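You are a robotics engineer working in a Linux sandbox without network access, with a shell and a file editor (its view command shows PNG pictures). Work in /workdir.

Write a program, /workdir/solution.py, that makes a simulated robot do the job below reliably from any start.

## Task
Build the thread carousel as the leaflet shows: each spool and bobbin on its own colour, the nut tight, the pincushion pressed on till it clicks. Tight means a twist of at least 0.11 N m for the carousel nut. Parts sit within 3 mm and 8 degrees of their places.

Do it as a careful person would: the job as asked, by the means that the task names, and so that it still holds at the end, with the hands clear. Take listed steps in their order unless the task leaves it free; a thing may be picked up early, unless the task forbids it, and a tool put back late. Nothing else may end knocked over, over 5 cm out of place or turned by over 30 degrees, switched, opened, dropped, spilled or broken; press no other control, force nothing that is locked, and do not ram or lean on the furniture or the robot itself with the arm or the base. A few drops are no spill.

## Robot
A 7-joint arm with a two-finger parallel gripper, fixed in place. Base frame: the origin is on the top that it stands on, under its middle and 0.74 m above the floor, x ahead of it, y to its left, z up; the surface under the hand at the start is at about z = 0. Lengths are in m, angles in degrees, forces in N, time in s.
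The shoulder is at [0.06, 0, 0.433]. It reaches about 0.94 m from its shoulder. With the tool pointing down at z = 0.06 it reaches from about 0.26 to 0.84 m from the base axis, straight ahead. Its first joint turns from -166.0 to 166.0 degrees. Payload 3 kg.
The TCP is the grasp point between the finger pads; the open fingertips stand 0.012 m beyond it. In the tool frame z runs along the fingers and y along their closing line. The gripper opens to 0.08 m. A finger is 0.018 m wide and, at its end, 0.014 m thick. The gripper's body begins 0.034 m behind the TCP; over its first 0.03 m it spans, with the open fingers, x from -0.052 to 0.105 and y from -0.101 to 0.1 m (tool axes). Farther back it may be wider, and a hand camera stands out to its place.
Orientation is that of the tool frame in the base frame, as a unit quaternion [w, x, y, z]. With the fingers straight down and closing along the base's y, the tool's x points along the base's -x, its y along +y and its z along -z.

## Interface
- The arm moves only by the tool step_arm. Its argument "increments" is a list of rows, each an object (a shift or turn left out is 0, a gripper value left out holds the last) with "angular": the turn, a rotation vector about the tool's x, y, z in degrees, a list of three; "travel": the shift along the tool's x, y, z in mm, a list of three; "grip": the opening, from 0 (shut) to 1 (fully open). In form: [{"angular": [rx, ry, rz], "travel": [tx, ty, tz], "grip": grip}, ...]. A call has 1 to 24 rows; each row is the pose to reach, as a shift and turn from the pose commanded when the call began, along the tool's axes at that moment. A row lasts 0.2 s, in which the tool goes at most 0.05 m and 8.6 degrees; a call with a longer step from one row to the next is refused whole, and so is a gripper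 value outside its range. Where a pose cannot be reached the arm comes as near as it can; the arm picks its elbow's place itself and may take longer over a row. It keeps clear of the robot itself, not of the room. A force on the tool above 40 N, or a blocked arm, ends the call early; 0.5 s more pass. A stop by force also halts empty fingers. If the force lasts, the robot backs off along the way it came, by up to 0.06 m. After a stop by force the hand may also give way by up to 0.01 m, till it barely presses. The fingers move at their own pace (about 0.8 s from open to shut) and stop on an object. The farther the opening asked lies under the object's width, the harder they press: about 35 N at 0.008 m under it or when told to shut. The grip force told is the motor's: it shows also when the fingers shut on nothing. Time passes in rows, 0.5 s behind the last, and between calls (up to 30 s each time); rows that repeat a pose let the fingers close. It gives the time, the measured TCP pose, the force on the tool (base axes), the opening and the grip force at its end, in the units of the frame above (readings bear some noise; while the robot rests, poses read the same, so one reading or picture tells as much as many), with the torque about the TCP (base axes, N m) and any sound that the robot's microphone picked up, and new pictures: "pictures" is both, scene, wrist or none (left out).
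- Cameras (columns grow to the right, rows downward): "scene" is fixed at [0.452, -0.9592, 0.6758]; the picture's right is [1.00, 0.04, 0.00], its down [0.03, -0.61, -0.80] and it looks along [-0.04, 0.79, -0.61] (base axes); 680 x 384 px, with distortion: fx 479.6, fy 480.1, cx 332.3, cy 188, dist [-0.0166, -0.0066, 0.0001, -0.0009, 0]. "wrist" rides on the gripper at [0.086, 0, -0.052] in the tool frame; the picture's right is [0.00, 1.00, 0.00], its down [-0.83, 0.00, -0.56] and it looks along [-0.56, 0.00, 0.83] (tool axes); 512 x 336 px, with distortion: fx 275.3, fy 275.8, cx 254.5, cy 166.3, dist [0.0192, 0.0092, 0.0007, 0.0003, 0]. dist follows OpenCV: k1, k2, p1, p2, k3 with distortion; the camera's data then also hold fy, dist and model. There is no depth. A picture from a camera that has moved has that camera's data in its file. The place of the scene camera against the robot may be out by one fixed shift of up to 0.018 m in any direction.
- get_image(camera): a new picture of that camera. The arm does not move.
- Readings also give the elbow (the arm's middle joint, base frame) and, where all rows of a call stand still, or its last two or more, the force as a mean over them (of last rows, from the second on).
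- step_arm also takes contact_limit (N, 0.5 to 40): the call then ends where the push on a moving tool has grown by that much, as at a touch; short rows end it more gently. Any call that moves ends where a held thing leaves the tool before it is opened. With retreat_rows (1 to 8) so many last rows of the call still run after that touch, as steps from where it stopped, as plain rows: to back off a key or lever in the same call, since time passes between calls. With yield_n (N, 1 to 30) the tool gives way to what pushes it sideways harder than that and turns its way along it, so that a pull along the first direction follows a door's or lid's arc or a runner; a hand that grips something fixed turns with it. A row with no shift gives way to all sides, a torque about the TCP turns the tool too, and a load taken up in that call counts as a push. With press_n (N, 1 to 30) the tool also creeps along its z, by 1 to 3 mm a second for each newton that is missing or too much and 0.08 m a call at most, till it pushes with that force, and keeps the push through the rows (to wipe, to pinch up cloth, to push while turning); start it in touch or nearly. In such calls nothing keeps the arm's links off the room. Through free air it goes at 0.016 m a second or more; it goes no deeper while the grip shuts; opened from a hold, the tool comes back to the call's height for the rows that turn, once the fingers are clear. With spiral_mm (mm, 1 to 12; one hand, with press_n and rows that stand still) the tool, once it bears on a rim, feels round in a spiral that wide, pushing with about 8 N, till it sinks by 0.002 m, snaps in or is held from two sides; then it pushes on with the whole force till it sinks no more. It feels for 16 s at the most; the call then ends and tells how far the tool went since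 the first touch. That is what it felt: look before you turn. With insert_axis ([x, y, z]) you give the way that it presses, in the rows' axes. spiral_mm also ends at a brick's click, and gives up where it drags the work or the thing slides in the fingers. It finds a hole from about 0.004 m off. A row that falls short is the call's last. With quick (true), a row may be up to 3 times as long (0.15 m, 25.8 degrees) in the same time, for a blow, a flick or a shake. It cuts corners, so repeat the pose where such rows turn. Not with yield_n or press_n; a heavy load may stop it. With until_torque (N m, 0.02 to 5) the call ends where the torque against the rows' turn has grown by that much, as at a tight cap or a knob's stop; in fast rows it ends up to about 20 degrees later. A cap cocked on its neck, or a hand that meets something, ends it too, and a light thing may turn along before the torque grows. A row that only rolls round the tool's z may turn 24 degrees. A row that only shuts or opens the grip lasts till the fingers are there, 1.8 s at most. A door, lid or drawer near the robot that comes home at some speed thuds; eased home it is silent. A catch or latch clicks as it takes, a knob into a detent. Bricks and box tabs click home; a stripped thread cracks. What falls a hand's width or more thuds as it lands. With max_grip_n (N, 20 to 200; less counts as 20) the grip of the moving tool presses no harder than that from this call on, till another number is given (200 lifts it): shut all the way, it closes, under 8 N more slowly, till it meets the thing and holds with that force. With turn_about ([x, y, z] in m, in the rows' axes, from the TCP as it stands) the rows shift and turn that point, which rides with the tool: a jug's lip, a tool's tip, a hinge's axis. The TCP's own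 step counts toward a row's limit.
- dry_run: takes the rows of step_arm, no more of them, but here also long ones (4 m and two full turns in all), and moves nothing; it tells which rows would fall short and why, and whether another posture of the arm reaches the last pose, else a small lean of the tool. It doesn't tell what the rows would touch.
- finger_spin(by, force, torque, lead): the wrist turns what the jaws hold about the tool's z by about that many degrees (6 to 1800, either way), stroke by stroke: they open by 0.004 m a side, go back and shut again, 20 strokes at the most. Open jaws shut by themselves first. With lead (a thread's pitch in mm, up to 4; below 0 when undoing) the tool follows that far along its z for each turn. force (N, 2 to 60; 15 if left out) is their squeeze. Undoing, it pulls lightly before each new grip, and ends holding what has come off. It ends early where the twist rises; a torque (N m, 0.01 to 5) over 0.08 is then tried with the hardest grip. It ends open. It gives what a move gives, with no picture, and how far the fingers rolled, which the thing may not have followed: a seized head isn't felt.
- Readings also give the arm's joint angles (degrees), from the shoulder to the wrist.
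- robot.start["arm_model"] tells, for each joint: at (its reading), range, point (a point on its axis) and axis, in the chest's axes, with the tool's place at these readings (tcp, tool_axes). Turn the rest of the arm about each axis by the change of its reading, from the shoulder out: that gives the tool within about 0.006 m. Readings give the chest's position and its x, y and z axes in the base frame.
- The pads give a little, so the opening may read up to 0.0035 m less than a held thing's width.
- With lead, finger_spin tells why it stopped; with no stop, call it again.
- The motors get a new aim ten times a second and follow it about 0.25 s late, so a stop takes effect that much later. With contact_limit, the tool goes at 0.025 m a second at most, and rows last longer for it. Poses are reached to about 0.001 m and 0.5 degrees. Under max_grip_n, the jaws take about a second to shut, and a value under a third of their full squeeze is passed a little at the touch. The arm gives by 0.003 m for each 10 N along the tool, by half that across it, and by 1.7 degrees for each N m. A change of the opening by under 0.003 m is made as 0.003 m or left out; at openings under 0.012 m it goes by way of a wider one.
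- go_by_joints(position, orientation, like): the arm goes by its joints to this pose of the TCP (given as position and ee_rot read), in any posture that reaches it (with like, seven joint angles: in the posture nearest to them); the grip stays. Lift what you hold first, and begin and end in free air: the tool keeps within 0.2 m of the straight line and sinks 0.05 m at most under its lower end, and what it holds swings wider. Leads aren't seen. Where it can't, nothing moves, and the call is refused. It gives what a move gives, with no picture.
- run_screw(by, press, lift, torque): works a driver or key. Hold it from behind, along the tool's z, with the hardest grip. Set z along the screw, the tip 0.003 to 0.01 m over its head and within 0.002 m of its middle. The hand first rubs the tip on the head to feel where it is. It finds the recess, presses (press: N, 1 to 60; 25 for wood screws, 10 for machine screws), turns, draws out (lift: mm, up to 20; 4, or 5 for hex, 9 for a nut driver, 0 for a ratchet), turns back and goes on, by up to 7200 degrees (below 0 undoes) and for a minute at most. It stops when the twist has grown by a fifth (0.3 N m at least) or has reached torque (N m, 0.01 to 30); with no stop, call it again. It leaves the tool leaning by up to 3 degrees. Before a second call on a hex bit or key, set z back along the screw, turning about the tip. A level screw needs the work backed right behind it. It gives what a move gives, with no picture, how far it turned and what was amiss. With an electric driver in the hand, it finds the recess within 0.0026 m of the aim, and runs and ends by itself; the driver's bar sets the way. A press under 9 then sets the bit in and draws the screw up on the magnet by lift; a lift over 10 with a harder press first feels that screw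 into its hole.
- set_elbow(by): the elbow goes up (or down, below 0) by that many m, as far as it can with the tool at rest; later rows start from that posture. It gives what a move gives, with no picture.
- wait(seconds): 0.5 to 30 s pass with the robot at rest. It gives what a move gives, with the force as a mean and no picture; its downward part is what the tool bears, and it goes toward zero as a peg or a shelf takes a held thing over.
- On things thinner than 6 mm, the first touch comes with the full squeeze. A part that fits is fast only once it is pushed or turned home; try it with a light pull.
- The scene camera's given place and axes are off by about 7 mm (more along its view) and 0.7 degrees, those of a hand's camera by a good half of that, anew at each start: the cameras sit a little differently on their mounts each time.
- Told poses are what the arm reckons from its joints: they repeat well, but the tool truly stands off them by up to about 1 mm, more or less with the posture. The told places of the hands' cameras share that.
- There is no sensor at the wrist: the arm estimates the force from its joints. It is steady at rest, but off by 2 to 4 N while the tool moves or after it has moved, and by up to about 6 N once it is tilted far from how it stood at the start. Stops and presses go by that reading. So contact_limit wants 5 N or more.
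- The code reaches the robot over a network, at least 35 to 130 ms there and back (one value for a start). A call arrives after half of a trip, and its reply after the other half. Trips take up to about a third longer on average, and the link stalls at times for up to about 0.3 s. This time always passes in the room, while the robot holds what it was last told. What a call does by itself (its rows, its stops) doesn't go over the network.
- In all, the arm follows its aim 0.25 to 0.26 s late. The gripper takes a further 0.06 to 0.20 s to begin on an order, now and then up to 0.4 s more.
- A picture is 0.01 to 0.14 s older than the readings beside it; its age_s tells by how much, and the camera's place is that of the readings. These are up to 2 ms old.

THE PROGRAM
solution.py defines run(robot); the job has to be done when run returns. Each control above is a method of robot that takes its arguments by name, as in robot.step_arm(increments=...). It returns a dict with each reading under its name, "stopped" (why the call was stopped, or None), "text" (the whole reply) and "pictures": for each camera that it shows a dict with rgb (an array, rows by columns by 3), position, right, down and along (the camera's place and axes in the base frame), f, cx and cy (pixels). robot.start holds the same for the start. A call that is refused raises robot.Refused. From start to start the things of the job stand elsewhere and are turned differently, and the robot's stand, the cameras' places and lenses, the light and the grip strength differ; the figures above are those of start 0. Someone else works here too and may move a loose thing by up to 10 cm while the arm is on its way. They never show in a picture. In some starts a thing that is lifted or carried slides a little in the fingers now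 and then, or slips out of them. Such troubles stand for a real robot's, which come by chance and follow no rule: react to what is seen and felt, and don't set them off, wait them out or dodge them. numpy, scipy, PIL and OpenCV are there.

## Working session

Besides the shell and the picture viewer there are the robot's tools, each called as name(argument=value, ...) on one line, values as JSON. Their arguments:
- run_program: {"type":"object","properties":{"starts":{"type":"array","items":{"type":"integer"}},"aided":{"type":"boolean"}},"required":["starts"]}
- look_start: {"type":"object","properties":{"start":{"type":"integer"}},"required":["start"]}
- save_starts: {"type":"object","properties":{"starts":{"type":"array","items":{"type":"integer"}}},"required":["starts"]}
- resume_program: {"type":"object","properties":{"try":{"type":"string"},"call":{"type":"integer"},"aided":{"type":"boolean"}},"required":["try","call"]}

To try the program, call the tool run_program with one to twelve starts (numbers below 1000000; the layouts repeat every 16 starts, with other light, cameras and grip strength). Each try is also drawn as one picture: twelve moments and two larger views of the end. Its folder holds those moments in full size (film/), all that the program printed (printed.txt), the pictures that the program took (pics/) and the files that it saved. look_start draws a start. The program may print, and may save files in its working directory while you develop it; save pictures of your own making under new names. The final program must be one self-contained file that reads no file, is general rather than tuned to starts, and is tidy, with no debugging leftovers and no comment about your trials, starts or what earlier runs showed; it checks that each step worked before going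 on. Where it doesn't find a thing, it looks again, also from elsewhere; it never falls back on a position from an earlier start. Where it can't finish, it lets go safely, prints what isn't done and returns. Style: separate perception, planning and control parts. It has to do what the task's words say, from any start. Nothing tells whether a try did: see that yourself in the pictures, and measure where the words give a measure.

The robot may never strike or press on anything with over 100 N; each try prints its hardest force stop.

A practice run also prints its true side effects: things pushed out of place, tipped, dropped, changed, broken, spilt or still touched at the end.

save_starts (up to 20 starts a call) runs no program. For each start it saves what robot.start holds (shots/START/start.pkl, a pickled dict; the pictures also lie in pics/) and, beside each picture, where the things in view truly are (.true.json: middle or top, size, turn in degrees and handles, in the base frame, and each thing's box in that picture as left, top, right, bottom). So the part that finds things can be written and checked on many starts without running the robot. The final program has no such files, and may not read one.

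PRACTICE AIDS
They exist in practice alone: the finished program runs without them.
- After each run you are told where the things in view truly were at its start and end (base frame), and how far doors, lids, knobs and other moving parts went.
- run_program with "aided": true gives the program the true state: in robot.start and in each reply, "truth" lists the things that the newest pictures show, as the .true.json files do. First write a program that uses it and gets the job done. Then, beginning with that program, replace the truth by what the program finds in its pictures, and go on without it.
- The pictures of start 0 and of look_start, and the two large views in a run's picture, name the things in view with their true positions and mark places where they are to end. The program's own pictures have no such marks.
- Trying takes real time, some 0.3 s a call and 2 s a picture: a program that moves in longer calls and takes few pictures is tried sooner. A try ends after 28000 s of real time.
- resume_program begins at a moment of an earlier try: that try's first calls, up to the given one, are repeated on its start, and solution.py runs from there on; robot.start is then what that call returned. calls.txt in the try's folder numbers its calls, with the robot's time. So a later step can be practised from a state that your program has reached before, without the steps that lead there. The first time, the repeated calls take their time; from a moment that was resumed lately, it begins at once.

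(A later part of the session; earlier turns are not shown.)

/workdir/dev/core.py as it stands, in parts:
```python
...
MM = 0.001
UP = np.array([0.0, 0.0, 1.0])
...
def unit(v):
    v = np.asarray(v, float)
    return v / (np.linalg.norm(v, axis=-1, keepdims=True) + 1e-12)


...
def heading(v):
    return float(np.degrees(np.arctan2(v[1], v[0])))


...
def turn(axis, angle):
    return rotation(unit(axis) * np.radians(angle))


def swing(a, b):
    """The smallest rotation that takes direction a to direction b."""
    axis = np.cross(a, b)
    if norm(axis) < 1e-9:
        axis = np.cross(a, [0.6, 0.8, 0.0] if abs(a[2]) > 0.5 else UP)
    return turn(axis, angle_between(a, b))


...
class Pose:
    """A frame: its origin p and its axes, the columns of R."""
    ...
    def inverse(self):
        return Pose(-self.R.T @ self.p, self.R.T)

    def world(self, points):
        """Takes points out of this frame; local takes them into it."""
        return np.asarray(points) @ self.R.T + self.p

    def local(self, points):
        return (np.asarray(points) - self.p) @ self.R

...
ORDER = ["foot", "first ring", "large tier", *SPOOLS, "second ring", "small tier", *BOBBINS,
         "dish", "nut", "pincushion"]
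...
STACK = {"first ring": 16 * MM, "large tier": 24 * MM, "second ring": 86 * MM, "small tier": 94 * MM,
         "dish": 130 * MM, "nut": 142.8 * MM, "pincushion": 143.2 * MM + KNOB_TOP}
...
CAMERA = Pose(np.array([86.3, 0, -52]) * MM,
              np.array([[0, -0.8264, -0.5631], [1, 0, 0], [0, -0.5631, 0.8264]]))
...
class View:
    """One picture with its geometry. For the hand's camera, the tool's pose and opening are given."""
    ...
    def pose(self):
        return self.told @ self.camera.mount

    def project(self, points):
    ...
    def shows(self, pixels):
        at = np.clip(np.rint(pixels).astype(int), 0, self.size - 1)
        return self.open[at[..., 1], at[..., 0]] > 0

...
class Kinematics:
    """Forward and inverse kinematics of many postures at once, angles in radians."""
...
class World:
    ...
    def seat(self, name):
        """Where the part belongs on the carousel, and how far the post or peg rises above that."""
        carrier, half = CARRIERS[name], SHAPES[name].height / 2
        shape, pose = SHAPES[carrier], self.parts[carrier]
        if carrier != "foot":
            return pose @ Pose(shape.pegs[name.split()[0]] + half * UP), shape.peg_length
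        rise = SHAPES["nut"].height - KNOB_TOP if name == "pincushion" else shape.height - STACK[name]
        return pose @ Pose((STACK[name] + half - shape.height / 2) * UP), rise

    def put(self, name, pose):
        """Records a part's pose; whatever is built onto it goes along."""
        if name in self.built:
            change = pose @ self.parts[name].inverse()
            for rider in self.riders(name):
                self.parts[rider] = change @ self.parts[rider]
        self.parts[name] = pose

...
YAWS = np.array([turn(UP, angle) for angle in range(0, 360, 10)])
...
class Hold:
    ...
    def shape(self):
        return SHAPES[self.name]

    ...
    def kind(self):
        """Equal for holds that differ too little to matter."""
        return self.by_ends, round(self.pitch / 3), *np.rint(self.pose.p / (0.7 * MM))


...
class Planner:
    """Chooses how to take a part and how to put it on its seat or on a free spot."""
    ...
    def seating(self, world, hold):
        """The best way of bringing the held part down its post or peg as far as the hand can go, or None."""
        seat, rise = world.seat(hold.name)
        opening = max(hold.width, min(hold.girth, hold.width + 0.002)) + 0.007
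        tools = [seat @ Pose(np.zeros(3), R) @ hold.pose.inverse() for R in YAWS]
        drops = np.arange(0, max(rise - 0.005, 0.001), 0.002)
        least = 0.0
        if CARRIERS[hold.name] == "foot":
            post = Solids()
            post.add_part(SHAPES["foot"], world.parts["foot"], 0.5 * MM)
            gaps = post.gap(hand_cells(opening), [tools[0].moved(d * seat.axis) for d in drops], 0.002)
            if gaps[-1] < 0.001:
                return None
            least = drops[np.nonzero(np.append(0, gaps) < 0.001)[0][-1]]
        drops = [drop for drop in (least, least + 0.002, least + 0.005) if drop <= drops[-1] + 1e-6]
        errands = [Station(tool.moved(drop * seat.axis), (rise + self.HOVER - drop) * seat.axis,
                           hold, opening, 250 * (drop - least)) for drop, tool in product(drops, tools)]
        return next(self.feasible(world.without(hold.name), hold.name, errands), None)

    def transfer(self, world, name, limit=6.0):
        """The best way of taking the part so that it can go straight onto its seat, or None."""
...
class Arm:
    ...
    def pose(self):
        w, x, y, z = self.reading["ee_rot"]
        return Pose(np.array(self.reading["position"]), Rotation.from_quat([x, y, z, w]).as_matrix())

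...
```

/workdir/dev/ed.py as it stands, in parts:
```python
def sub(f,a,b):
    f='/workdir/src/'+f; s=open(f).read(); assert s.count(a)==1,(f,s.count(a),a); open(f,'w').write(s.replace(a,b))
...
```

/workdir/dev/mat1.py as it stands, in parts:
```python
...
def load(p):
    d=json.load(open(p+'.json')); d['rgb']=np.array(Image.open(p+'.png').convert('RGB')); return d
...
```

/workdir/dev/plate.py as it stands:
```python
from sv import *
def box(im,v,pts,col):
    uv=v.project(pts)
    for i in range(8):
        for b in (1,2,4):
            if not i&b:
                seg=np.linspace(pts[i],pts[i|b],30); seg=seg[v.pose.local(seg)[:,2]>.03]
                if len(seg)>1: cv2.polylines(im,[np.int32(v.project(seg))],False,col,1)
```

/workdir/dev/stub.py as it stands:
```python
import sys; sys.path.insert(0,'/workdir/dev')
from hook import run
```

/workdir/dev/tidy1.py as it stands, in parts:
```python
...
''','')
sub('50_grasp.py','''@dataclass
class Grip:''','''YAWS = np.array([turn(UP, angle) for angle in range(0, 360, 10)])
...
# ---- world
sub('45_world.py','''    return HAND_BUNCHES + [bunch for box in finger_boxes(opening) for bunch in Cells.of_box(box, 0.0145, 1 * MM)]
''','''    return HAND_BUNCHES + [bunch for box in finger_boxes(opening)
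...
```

View /workdir/runs/043_start4008/film.png

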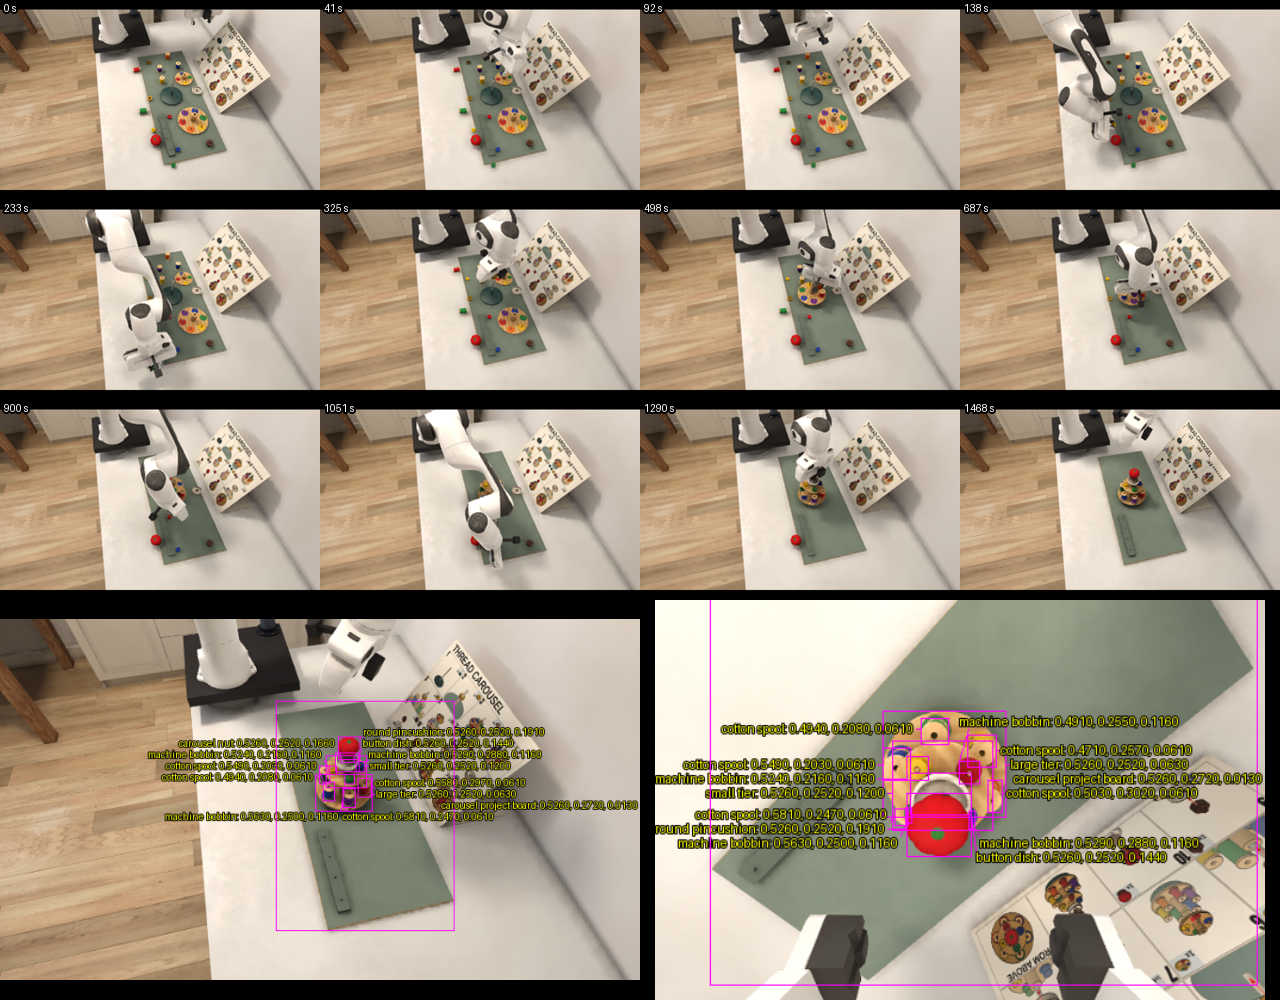

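```bash
cd /workdir; ls runs/043_start4008/film; cat runs/043_start4008/printed.txt
```

```text
00_0s.png
01_41s.png
02_92s.png
03_138s.png
04_233s.png
05_325s.png
06_498s.png
07_687s.png
08_900s.png
09_1051s.png
10_1290s.png
11_1468s.png
green bobbin: the green bobbin slipped out of the fingers
second ring: the second ring slipped out of the fingers
small tier: the small tier slipped out of the fingers
```

```bash
cd /workdir; ls -la v | grep -i leaf; ls v | head -50; cat dev/leaf3.py | head -30
```

```text
a.png
b.png
sc0.png
sc1.png
sc2.png
sc3.png
wr.png
from plate import *
x,y=np.meshgrid(np.arange(-.23,.23,.0012),np.arange(.2,-.03,-.0012)); G=np.dstack([x,y,0*x])
ims=[]
for s in STARTS:
    V,W,T=survey(s); t=time.time(); L=W.leaflet=locate_leaflet(V,W.mat); t=time.time()-t; st=pickle.load(open(f'/workdir/shots/{s%16}/start.pkl','rb')); w=View(st['pictures']['scene'],Camera())
    d=lambda L:(lambda l:'%s %.1f'%((l.p*1e3).round(),heading(l.R[:,0])))(W.mat.inverse()@L)
    print(s,d(L),'first2',d(locate_leaflet(V[:2],W.mat)),'scene',d(locate_leaflet([w],W.mat)),'%.1fs'%t)
    v=max(V,key=lambda v:v.shows(v.project(L.world(G[::10,::10]))).mean())
    im=np.uint8(v.sample(v.rgb[...,::-1].copy(),v.project(L.world(G)))*v.shows(v.project(L.world(G)))[...,None])
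    for yy in (10,97,184):
        for xx in range(-200,201,100): cv2.circle(im,(int((xx+230)/1.2),int((200-yy)/1.2)),2,(255,0,0),-1)
    cv2.rectangle(im,(17,-1),(367,167),(0,255,0)); ims.append(im)
    W2,S=pickle.load(open(f'/workdir/data/d{s}.pkl','rb')); W2.leaflet=L; pickle.dump((W2,S),open(f'/workdir/data/d{s}.pkl','wb'))
    for v in V: v.smooth=None
    pickle.dump((V,W,T),open(f'/workdir/data/s{s}.pkl','wb'))
sheet(ims,4,'a.png')
ims=[]
for s in (0,18,29):
    V,W,T=survey(s); v=V[9]; im=cv2.resize(v.rgb[...,::-1],None,fx=3,fy=3,interpolation=cv2.INTER_CUBIC); v.f=v.f*3; v.centre=v.centre*3+1
    for b in finger_boxes(.08): box(im,v,v.tool.world(corners(b)),(0,255,0))
    ims.append(im[690:])
sheet(ims,1,'b.png')
```

```bash
cd /workdir/dev; cat > leaf4.py <<'E'
from core import *
import pickle,glob
best=[]
x,y=np.meshgrid(np.arange(-.215,.215,.0003),np.arange(.31,-.005,-.0003)); G=np.dstack([x,y,0*x])
acc=np.zeros((*x.shape,3),np.float32); res=np.zeros(x.shape,np.float32)
for run in glob.glob('../runs/037_start20*'):
    W=pickle.load(open(sorted(glob.glob(run+'/state_*.pkl'))[0],'rb'))[0]
    for f in glob.glob(run+'/cases/*.pkl'):
        c=pickle.load(open(f,'rb')); p=dict(c['pic']); 
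        eye=(c['pose']@CAMERA); l=W.leaflet.local(eye.p); look=eye.R[:,2]@W.leaflet.R[:,2]
        if look>-0.55: continue
        best.append((l[2]/-look,f,W))
best.sort(key=lambda b:b[0]); print(len(best),[round(b[0],2) for b in best[:10]])
for d,f,W in best[:60]:
    c=pickle.load(open(f,'rb')); p=dict(c['pic']); p['rgb']=cv2.imdecode(p['rgb'],1); v=View(p,c['cam'],c['pose'],c['opening'])
    P=W.leaflet.world(G); px=v.project(P); q=v.pose.local(P); r=v.shows(px)*(q[...,2]>0.03)*np.abs(unit(v.pose.p-P)@W.leaflet.R[:,2])/np.maximum(q[...,2],.03)
    im=cv2.remap(v.rgb,px.astype(np.float32),None,cv2.INTER_CUBIC); m=r>res*1.15; acc[m]=im[m]; res[m]=r[m]
cv2.imwrite('../v/a.png',acc[...,::-1].astype(np.uint8))
E
python3 leaf4.py
```

```text
624 [np.float64(0.13), np.float64(0.14), np.float64(0.14), np.float64(0.14), np.float64(0.15), np.float64(0.16), np.float64(0.16), np.float64(0.16), np.float64(0.19), np.float64(0.19)]
```

View /workdir/v/a.png

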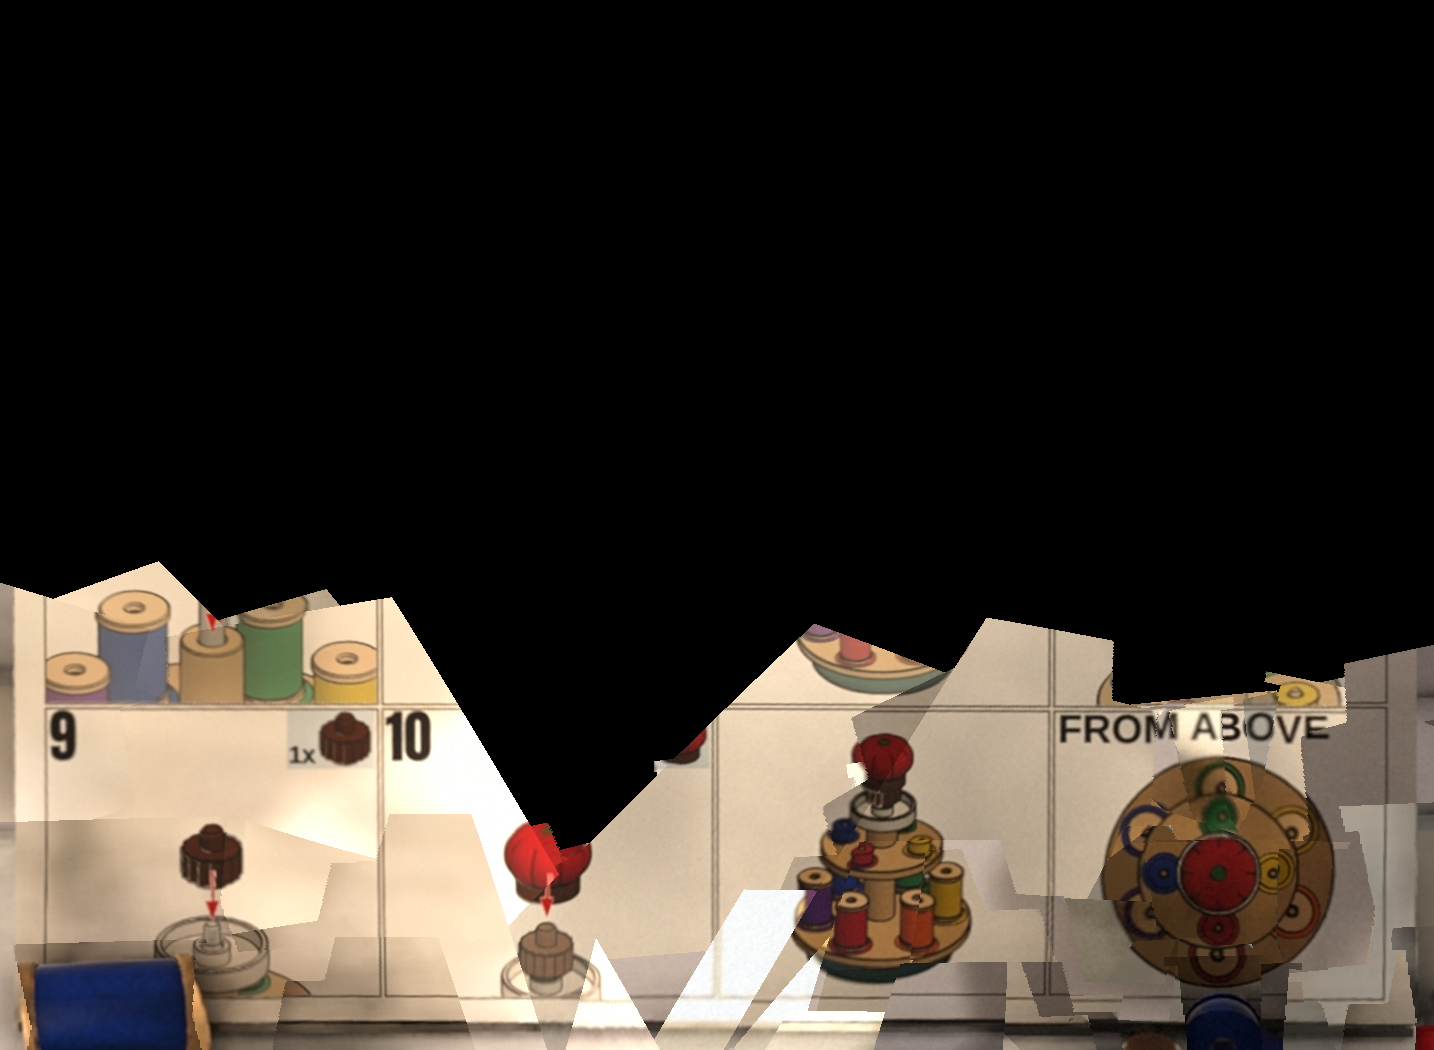

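```bash
cd /workdir/dev; cat > yaw.py <<'E'
from core import *
import pickle,glob,json,re
for s in range(16):
    t=json.load(open(glob.glob(f'../shots/{s}/pics/*scene*.true.json')[0]))
    t=t if isinstance(t,list) else t.get('things',t)
    d={x['name']:x for x in t}
    print(s,[(k,d[k].get('turn',d[k].get('yaw'))) for k in d if 'foot' in k or 'tier' in k])
print(d['large tier'])
for run in sorted(glob.glob('../runs/03[17]_start*')):
    st=sorted(glob.glob(run+'/state_*.pkl'),key=lambda f:int(re.findall(r'_(\d+)\.pkl',f)[0]))
    if not st: continue
    W=pickle.load(open(st[0],'rb'))[0]
    print(run[8:],'mat %.1f'%heading(W.mat.R[:,0]),'start',['%.1f'%heading(W.parts[n].R[:,0]) for n in ('large tier','small tier')])
    for n in ('large tier','small tier'):
        ys=[]
        for f in st:
            W=pickle.load(open(f,'rb'))[0]
            if n in W.built: ys.append(round(heading(W.parts[n].R[:,0])))
        print('    ',n,[y for k,y in enumerate(ys) if k==0 or y!=ys[k-1]])
E
python3 yaw.py
```

```text
0 [('carousel foot', -45.0), ('large tier', -45.0), ('small tier', 134.0)]
1 [('carousel foot', 2.0), ('large tier', 2.0), ('small tier', 2.0)]
2 [('carousel foot', -45.0), ('large tier', -45.0), ('small tier', -45.0)]
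3 [('carousel foot', -45.0), ('large tier', -45.0), ('small tier', -45.0)]
4 [('carousel foot', -46.0), ('large tier', -46.0), ('small tier', -46.0)]
5 [('carousel foot', 0.0), ('large tier', 0.0), ('small tier', 0.0)]
6 [('carousel foot', 0.0), ('large tier', 0.0), ('small tier', 0.0)]
7 [('carousel foot', 0.0), ('large tier', 0.0), ('small tier', 0.0)]
8 [('carousel foot', -1.0), ('large tier', -1.0), ('small tier', -1.0)]
9 [('carousel foot', 2.0), ('large tier', 2.0), ('small tier', 2.0)]
10 [('carousel foot', 0.0), ('large tier', 0.0), ('small tier', 0.0)]
11 [('carousel foot', -83.0), ('large tier', -90.0), ('small tier', -90.0)]
12 [('carousel foot', 22.0), ('large tier', 0.0), ('small tier', -91.0)]
13 [('carousel foot', 0.0), ('large tier', 0.0), ('small tier', 0.0)]
14 [('carousel foot', 0.0), ('large tier', 0.0), ('small tier', 0.0)]
15 [('carousel foot', 88.0), ('large tier', 0.0), ('small tier', 0.0)]
{'name': 'large tier', 'centre': [0.63, 0.318, 0.039], 'size': [0.152, 0.152, 0.062], 'yaw': 0.0, 'tilt': 0, 'foot_top_z': [0.008, 0.07], 'box': [385, 225, 456, 287]}
031_start2000 mat -44.7 start ['-134.7', '44.2']
     large tier [95, 96]
     small tier [46, 47]
031_start2001 mat 1.1 start ['-88.5', '-88.5']
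     large tier [140, 139, 140, 139]
     small tier [29, 28]
031_start2002 mat -45.0 start ['-134.9', '-135.0']
     large tier [-100, -101, -100]
     small tier [-53]
031_start2003 mat -44.5 start ['-134.8', '-134.6']
     large tier [-77, -76, -77]
     small tier [-146, -147]
031_start2007 mat -0.3 start ['-90.1', '-90.3']
     large tier [106, 105, 106, 105, 104]
     small tier [-124, -125, -126]
037_start2004 mat -46.1 start ['-136.4', '-136.4']
     large tier [-31]
     small tier [139, 140]
037_start2008 mat -0.7 start ['-90.8', '-90.8']
     large tier [-87, -86]
     small tier [-137, -138, -137]
037_start2009 mat 2.4 start ['-87.8', '-87.9']
     large tier [-63]
     small tier [177]
037_start2010 mat 0.2 start ['-90.1', '-90.2']
     large tier [-110, -111]
     small tier [70, 71, 70]
037_start2011 mat -89.8 start ['179.9', '-180.0']
     large tier [-143, -142, -141, -142]
     small tier [-132, -133, -132]
037_start2013 mat 0.0 start ['-90.0', '-90.0']
     large tier [-99, -100]
     small tier [-88, -89, -90]
037_start2014 mat -0.3 start ['-90.0', '-90.1']
     large tier [141, 140]
     small tier [-49, -48, -47, -46]
037_start2015 mat 0.0 start ['-90.0', '-90.2']
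     large tier [-95, -94]
     small tier [168, 167]
037_start3046 mat 0.3 start ['-89.9', '-89.8']
     large tier [24, 25]
     small tier [-86, -85]
```

```bash
cd /workdir/dev; cat > t.py <<'E'
from ed import *
sub('45_world.py','''        return pose @ Pose((STACK[name] + half - shape.height / 2) * UP), rise
''','''        middle = pose.world((STACK[name] + half - shape.height / 2) * UP)
        return Pose(middle, swing(UP, pose.axis) @ turn(UP, self.front())), rise

    def front(self):
        """The heading that both tiers turn their red pegs to, as in the leaflet's view from above."""
        if "large tier" in self.built:
            return heading(self.parts["large tier"].R[:, 0])
        return heading(-self.mat.R[:, 1])
''')
sub('50_grasp.py','''        return self.by_ends, round(self.pitch / 3), *np.rint(self.pose.p / (0.7 * MM))
''','''        twist = round(heading(self.pose.R[1]) / 3) if self.shape.pegs else 0
        return self.by_ends, round(self.pitch / 3), twist, *np.rint(self.pose.p / (0.7 * MM))
''')
sub('50_grasp.py','''        tools = [seat @ Pose(np.zeros(3), R) @ hold.pose.inverse() for R in YAWS]
''','''        turns = YAWS[:1] if hold.shape.pegs else YAWS
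        tools = [seat @ Pose(np.zeros(3), R) @ hold.pose.inverse() for R in turns]
''')
E
python3 t.py; cd ..; ./build.sh; cd dev; cat synth.py | head -40; cat > tiers.py <<'E'
from core import *
import pickle,glob,re,time,sys
rng=np.random.default_rng(0)
for run in sorted(glob.glob('../runs/03[17]_start*')):
    st=sorted(glob.glob(run+'/state_*.pkl'),key=lambda f:int(re.findall(r'_(\d+)\.pkl',f)[0]))
    if not st: continue
    s=int(run.split('start')[1]); P=Planner(Kinematics(pickle.load(open(f'../shots/{s%16}/start.pkl','rb'))))
    Ws=[pickle.load(open(f,'rb')) for f in st]
    for name in ('large tier','small tier'):
        W=[w[0] for w in Ws if w[3] is None and len(w[0].built)==ORDER.index(name)][0]
        if name=='small tier': W.put('large tier',Pose(W.parts['large tier'].p,turn(UP,heading(-W.mat.R[:,1]))))
        out=[]; t0=W.parts[name]; t=time.time()
        for a in (0,60,120,180,240,300):
            W.parts[name]=Pose(t0.p,turn(UP,a)@t0.R)
            k=P.transfer(W,name)
            out.append('%.1f+%.1f(p%.0f)'%(k.cost,P.seating(W,k.hold).cost,k.hold.pitch) if k else 'NONE')
        print(s,name,*out,'%.1fs'%((time.time()-t)/6),flush=True)
E
export OMP_NUM_THREADS=1 OPENBLAS_NUM_THREADS=1; timeout 560 python3 tiers.py
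```

```text
from core import *
import pickle,sys,time,glob
from multiprocessing import Pool
from rack import RUNS
def stock(run):
    n=int([l for l in open(f'/workdir/runs/{run}/log.txt') if 'stock' in l][0].split('#')[1].split()[0])
    return pickle.load(open(f'/workdir/runs/{run}/state_{n}.pkl','rb'))[0]
WS=[stock(r) for r in RUNS]; K=Kinematics(pickle.load(open('/workdir/shots/9/start.pkl','rb')))
KINDS=['bobbin']*4+['spool']*3+['ring']*2+['nut']*2+['dish','pincushion']
def make(seed):
    g=np.random.default_rng(seed)
    while True:
        li=g.integers(len(WS)); W=WS[li].without(); kind=g.choice(KINDS); name=g.choice([n for n in W.parts if kind in n]); sh=SHAPES[name]
        O=WS[g.integers(len(WS))]; at=O.mat.local(O.parts[g.choice([n for n in O.parts if kind in n])].p)+np.append(g.normal(0,.025,2),0)
        lying=kind in('spool','bobbin','nut','ring') and g.random()<(.1 if kind=='ring' else .3)
        R=turn(level(g.uniform(0,360)),90) if lying else np.eye(3); W=W.without(name)
        p=W.mat.world(at)
        if g.random()<.5:   # slide it down off an edge till it only touches
            d=W.mat.R@level(g.choice([0,90,180,270]))
            for k in range(14):
                q=p+k*MM*d
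                if np.ptp(W.ground(q+sh.points@R.T))==0: p=q; break
        p[2]=resting_height(W,sh,p[None],R[None])[0]; pose=Pose(p,R)
        if not lying: pose=leaning(W,sh,pose) or pose
        elif np.ptp(W.ground(p+sh.points@R.T))>0: continue
        if norm(p[:2])>.9 or not -.2<at[1]<.18 or abs(at[0])>.41: continue
        S=W.things(); S.rows=S.rows[1:]
        if S.point_gaps(pose.world(sh.points)).min()<0: continue
        W.parts[name]=pose; return li,W,name
def one(seed):
    li,W,name=make(seed); P=Planner(K); t=time.time(); r=P.removal(W,name); how='ok' if r else None
    if not r: b=P.blocker(W,name); how='blocker' if b else 'FAIL'
    p=W.parts[name]
    return '%d %s %s L%s at %s tilt %.0f head %.0f r %.2f cost %.1f t%.0f'%(seed,how,name,RUNS[li][-4:],(W.mat.local(p.p)*1e3).round(),angle_between(p.axis,UP),heading(p.axis@W.mat.R),norm(p.p[:2]),r.cost if r else -1,time.time()-t)
if __name__=='__main__':
    S=range(*map(int,sys.argv[1].split(':'))) if ':' in sys.argv[1] else list(map(int,sys.argv[1:]))
    for r in Pool(2).imap_unordered(one,S): print(r,flush=True)
2000 large tier 0.0+0.9(p0) 0.0+0.9(p0) 0.0+0.9(p0) 0.0+0.9(p-0) 0.0+0.9(p-0) 0.0+0.9(p0) 3.9s
2000 small tier 0.3+0.1(p0) 0.3+0.1(p-0) 0.3+0.1(p0) 0.3+0.3(p-0) 0.3+0.1(p0) 0.3+0.1(p-0) 1.3s
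2001 large tier 0.0+0.9(p0) 0.0+0.9(p0) 0.0+0.9(p0) 0.0+0.9(p0) 0.0+0.9(p0) 0.0+0.9(p0) 3.6s
2001 small tier 0.3+0.1(p-0) 0.3+0.1(p-0) 0.3+0.1(p0) 0.3+0.1(p0) 0.3+0.1(p-0) 0.3+0.1(p-0) 1.5s
2002 large tier 0.0+0.9(p0) 0.0+0.9(p0) 0.0+0.9(p0) 0.0+0.9(p0) 0.0+0.9(p0) 0.0+0.9(p0) 3.8s
2002 small tier 0.3+0.1(p-0) 0.3+0.1(p-0) 0.3+0.1(p0) 0.3+0.1(p0) 0.3+0.1(p0) 0.3+0.1(p0) 1.5s
2003 large tier 0.0+0.9(p-0) 0.0+0.9(p-0) 0.0+0.9(p0) 0.0+0.9(p-0) 0.0+0.9(p0) 0.0+0.9(p-0) 3.9s
2003 small tier 0.3+0.1(p0) 0.3+0.1(p-0) 0.3+0.1(p-0) 0.3+0.1(p-0) 0.3+0.1(p0) 0.3+0.1(p0) 1.6s
2007 large tier 0.0+0.9(p0) 0.0+0.9(p0) 0.0+0.9(p0) 0.0+0.9(p-0) 0.0+0.9(p0) 0.0+0.9(p0) 4.0s
2007 small tier 0.3+0.1(p0) 0.3+0.1(p-0) 0.3+0.1(p-0) 0.3+0.1(p0) 0.3+0.1(p0) 0.3+0.1(p0) 1.3s
2004 large tier 0.0+0.9(p0) 0.0+0.9(p0) 0.0+0.9(p0) 0.0+0.9(p0) 0.0+0.9(p0) 0.0+0.9(p0) 3.8s
2004 small tier 0.3+0.1(p-0) 0.3+0.1(p0) 0.3+0.1(p-0) 0.3+0.1(p0) 0.3+0.1(p0) 0.3+0.1(p0) 1.5s
2008 large tier 0.0+0.9(p0) 0.0+0.9(p0) 0.0+0.9(p-0) 0.0+0.9(p-0) 0.0+0.9(p0) 0.0+0.9(p0) 3.7s
2008 small tier 0.3+0.1(p0) 0.3+0.1(p-0) 0.3+0.1(p-0) 0.3+0.1(p-0) 0.3+0.1(p0) 0.3+0.1(p-0) 1.4s
2009 large tier 0.0+0.9(p0) 0.0+0.9(p-0) 0.0+0.9(p-0) 0.0+0.9(p-0) 0.0+0.9(p-0) 0.0+0.9(p0) 4.0s
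2009 small tier 0.3+0.1(p-0) 0.3+0.1(p0) 0.3+0.2(p0) 0.3+0.1(p0) 0.3+0.1(p0) 0.3+0.1(p-0) 1.3s
2010 large tier 0.0+0.9(p0) 0.0+0.9(p-0) 0.0+0.9(p-0) 0.0+0.9(p0) 0.0+0.9(p0) 0.0+0.9(p0) 4.0s
2010 small tier 0.3+0.1(p-0) 0.3+0.1(p0) 0.3+0.1(p0) 0.3+0.1(p0) 0.3+0.1(p-0) 0.3+0.1(p0) 1.4s
2011 large tier 0.4+0.9(p10) 0.5+0.9(p-10) 0.5+0.9(p-0) 0.5+0.9(p0) 0.4+0.9(p10) 0.4+0.9(p10) 7.9s
2011 small tier 0.3+0.1(p0) 0.3+0.3(p-0) 0.3+0.3(p-0) 0.3+0.3(p-0) 0.3+0.1(p0) 0.3+0.1(p0) 2.7s
2013 large tier 0.0+0.9(p-0) 0.0+0.9(p-0) 0.0+0.9(p-0) 0.0+0.9(p-0) 0.0+0.9(p0) 0.0+0.9(p0) 4.5s
2013 small tier 0.3+0.1(p0) 0.3+0.1(p0) 0.3+0.1(p0) 0.3+0.1(p-0) 0.3+0.1(p-0) 0.3+0.1(p0) 1.4s
2014 large tier 0.0+0.9(p-0) 0.0+0.9(p-0) 0.0+0.9(p-0) 0.0+0.9(p0) 0.0+0.9(p0) 0.0+0.9(p0) 3.8s
2014 small tier 0.3+0.1(p0) 0.3+0.2(p-0) 0.3+0.1(p-0) 0.3+0.1(p0) 0.3+0.1(p0) 0.3+0.1(p-0) 1.3s
2015 large tier 0.0+0.9(p0) 0.0+0.9(p-0) 0.0+0.9(p-0) 0.0+0.9(p-0) 0.0+0.9(p-0) 0.0+0.9(p0) 3.9s
2015 small tier 0.3+0.1(p-0) 0.6+0.2(p-0) 0.3+0.1(p-0) 0.3+0.1(p0) 0.3+0.1(p0) 0.3+0.1(p0) 1.1s
3046 large tier 0.0+0.9(p0) 0.0+0.9(p-0) 0.0+0.9(p0) 0.0+0.9(p0) 0.0+0.9(p0) 0.0+0.9(p0) 3.6s
3046 small tier 0.3+0.1(p-0) 0.3+0.1(p-0) 0.3+0.1(p-0) 0.3+0.1(p0) 0.3+0.1(p0) 0.3+0.1(p0) 1.3s
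```

```bash
cd /workdir/dev; cat > footv.py <<'E'
from core import *
import pickle,glob
ims=[]
for run in ['037_start2015','037_start2011','029_start2012','037_start2010']:
    for f in sorted(glob.glob(f'../runs/{run}/cases/*.pkl')):
        c=pickle.load(open(f,'rb'))
        if 'stand' in c['stack'] and 'inspect' in c['stack'] and 'move_aside' not in c['stack']:
            p=dict(c['pic']); p['rgb']=cv2.imdecode(p['rgb'],1); v=View(p,c['cam'],c['pose'],c['opening'])
            u=v.project(c['world'].parts['foot'].p-0.06*UP)
            im=cv2.getRectSubPix(v.rgb,(170,170),tuple(map(float,u))); ims.append(cv2.resize(np.uint8(255*(im/255)**.6),None,fx=2,fy=2,interpolation=cv2.INTER_CUBIC)[...,::-1])
ims=ims[:8]; cv2.imwrite('../v/a.png',np.vstack([np.hstack(ims[:4]),np.hstack(ims[4:8])]))
E
python3 footv.py; cp stub.py ../solution.py
```

```text
(no output)
```

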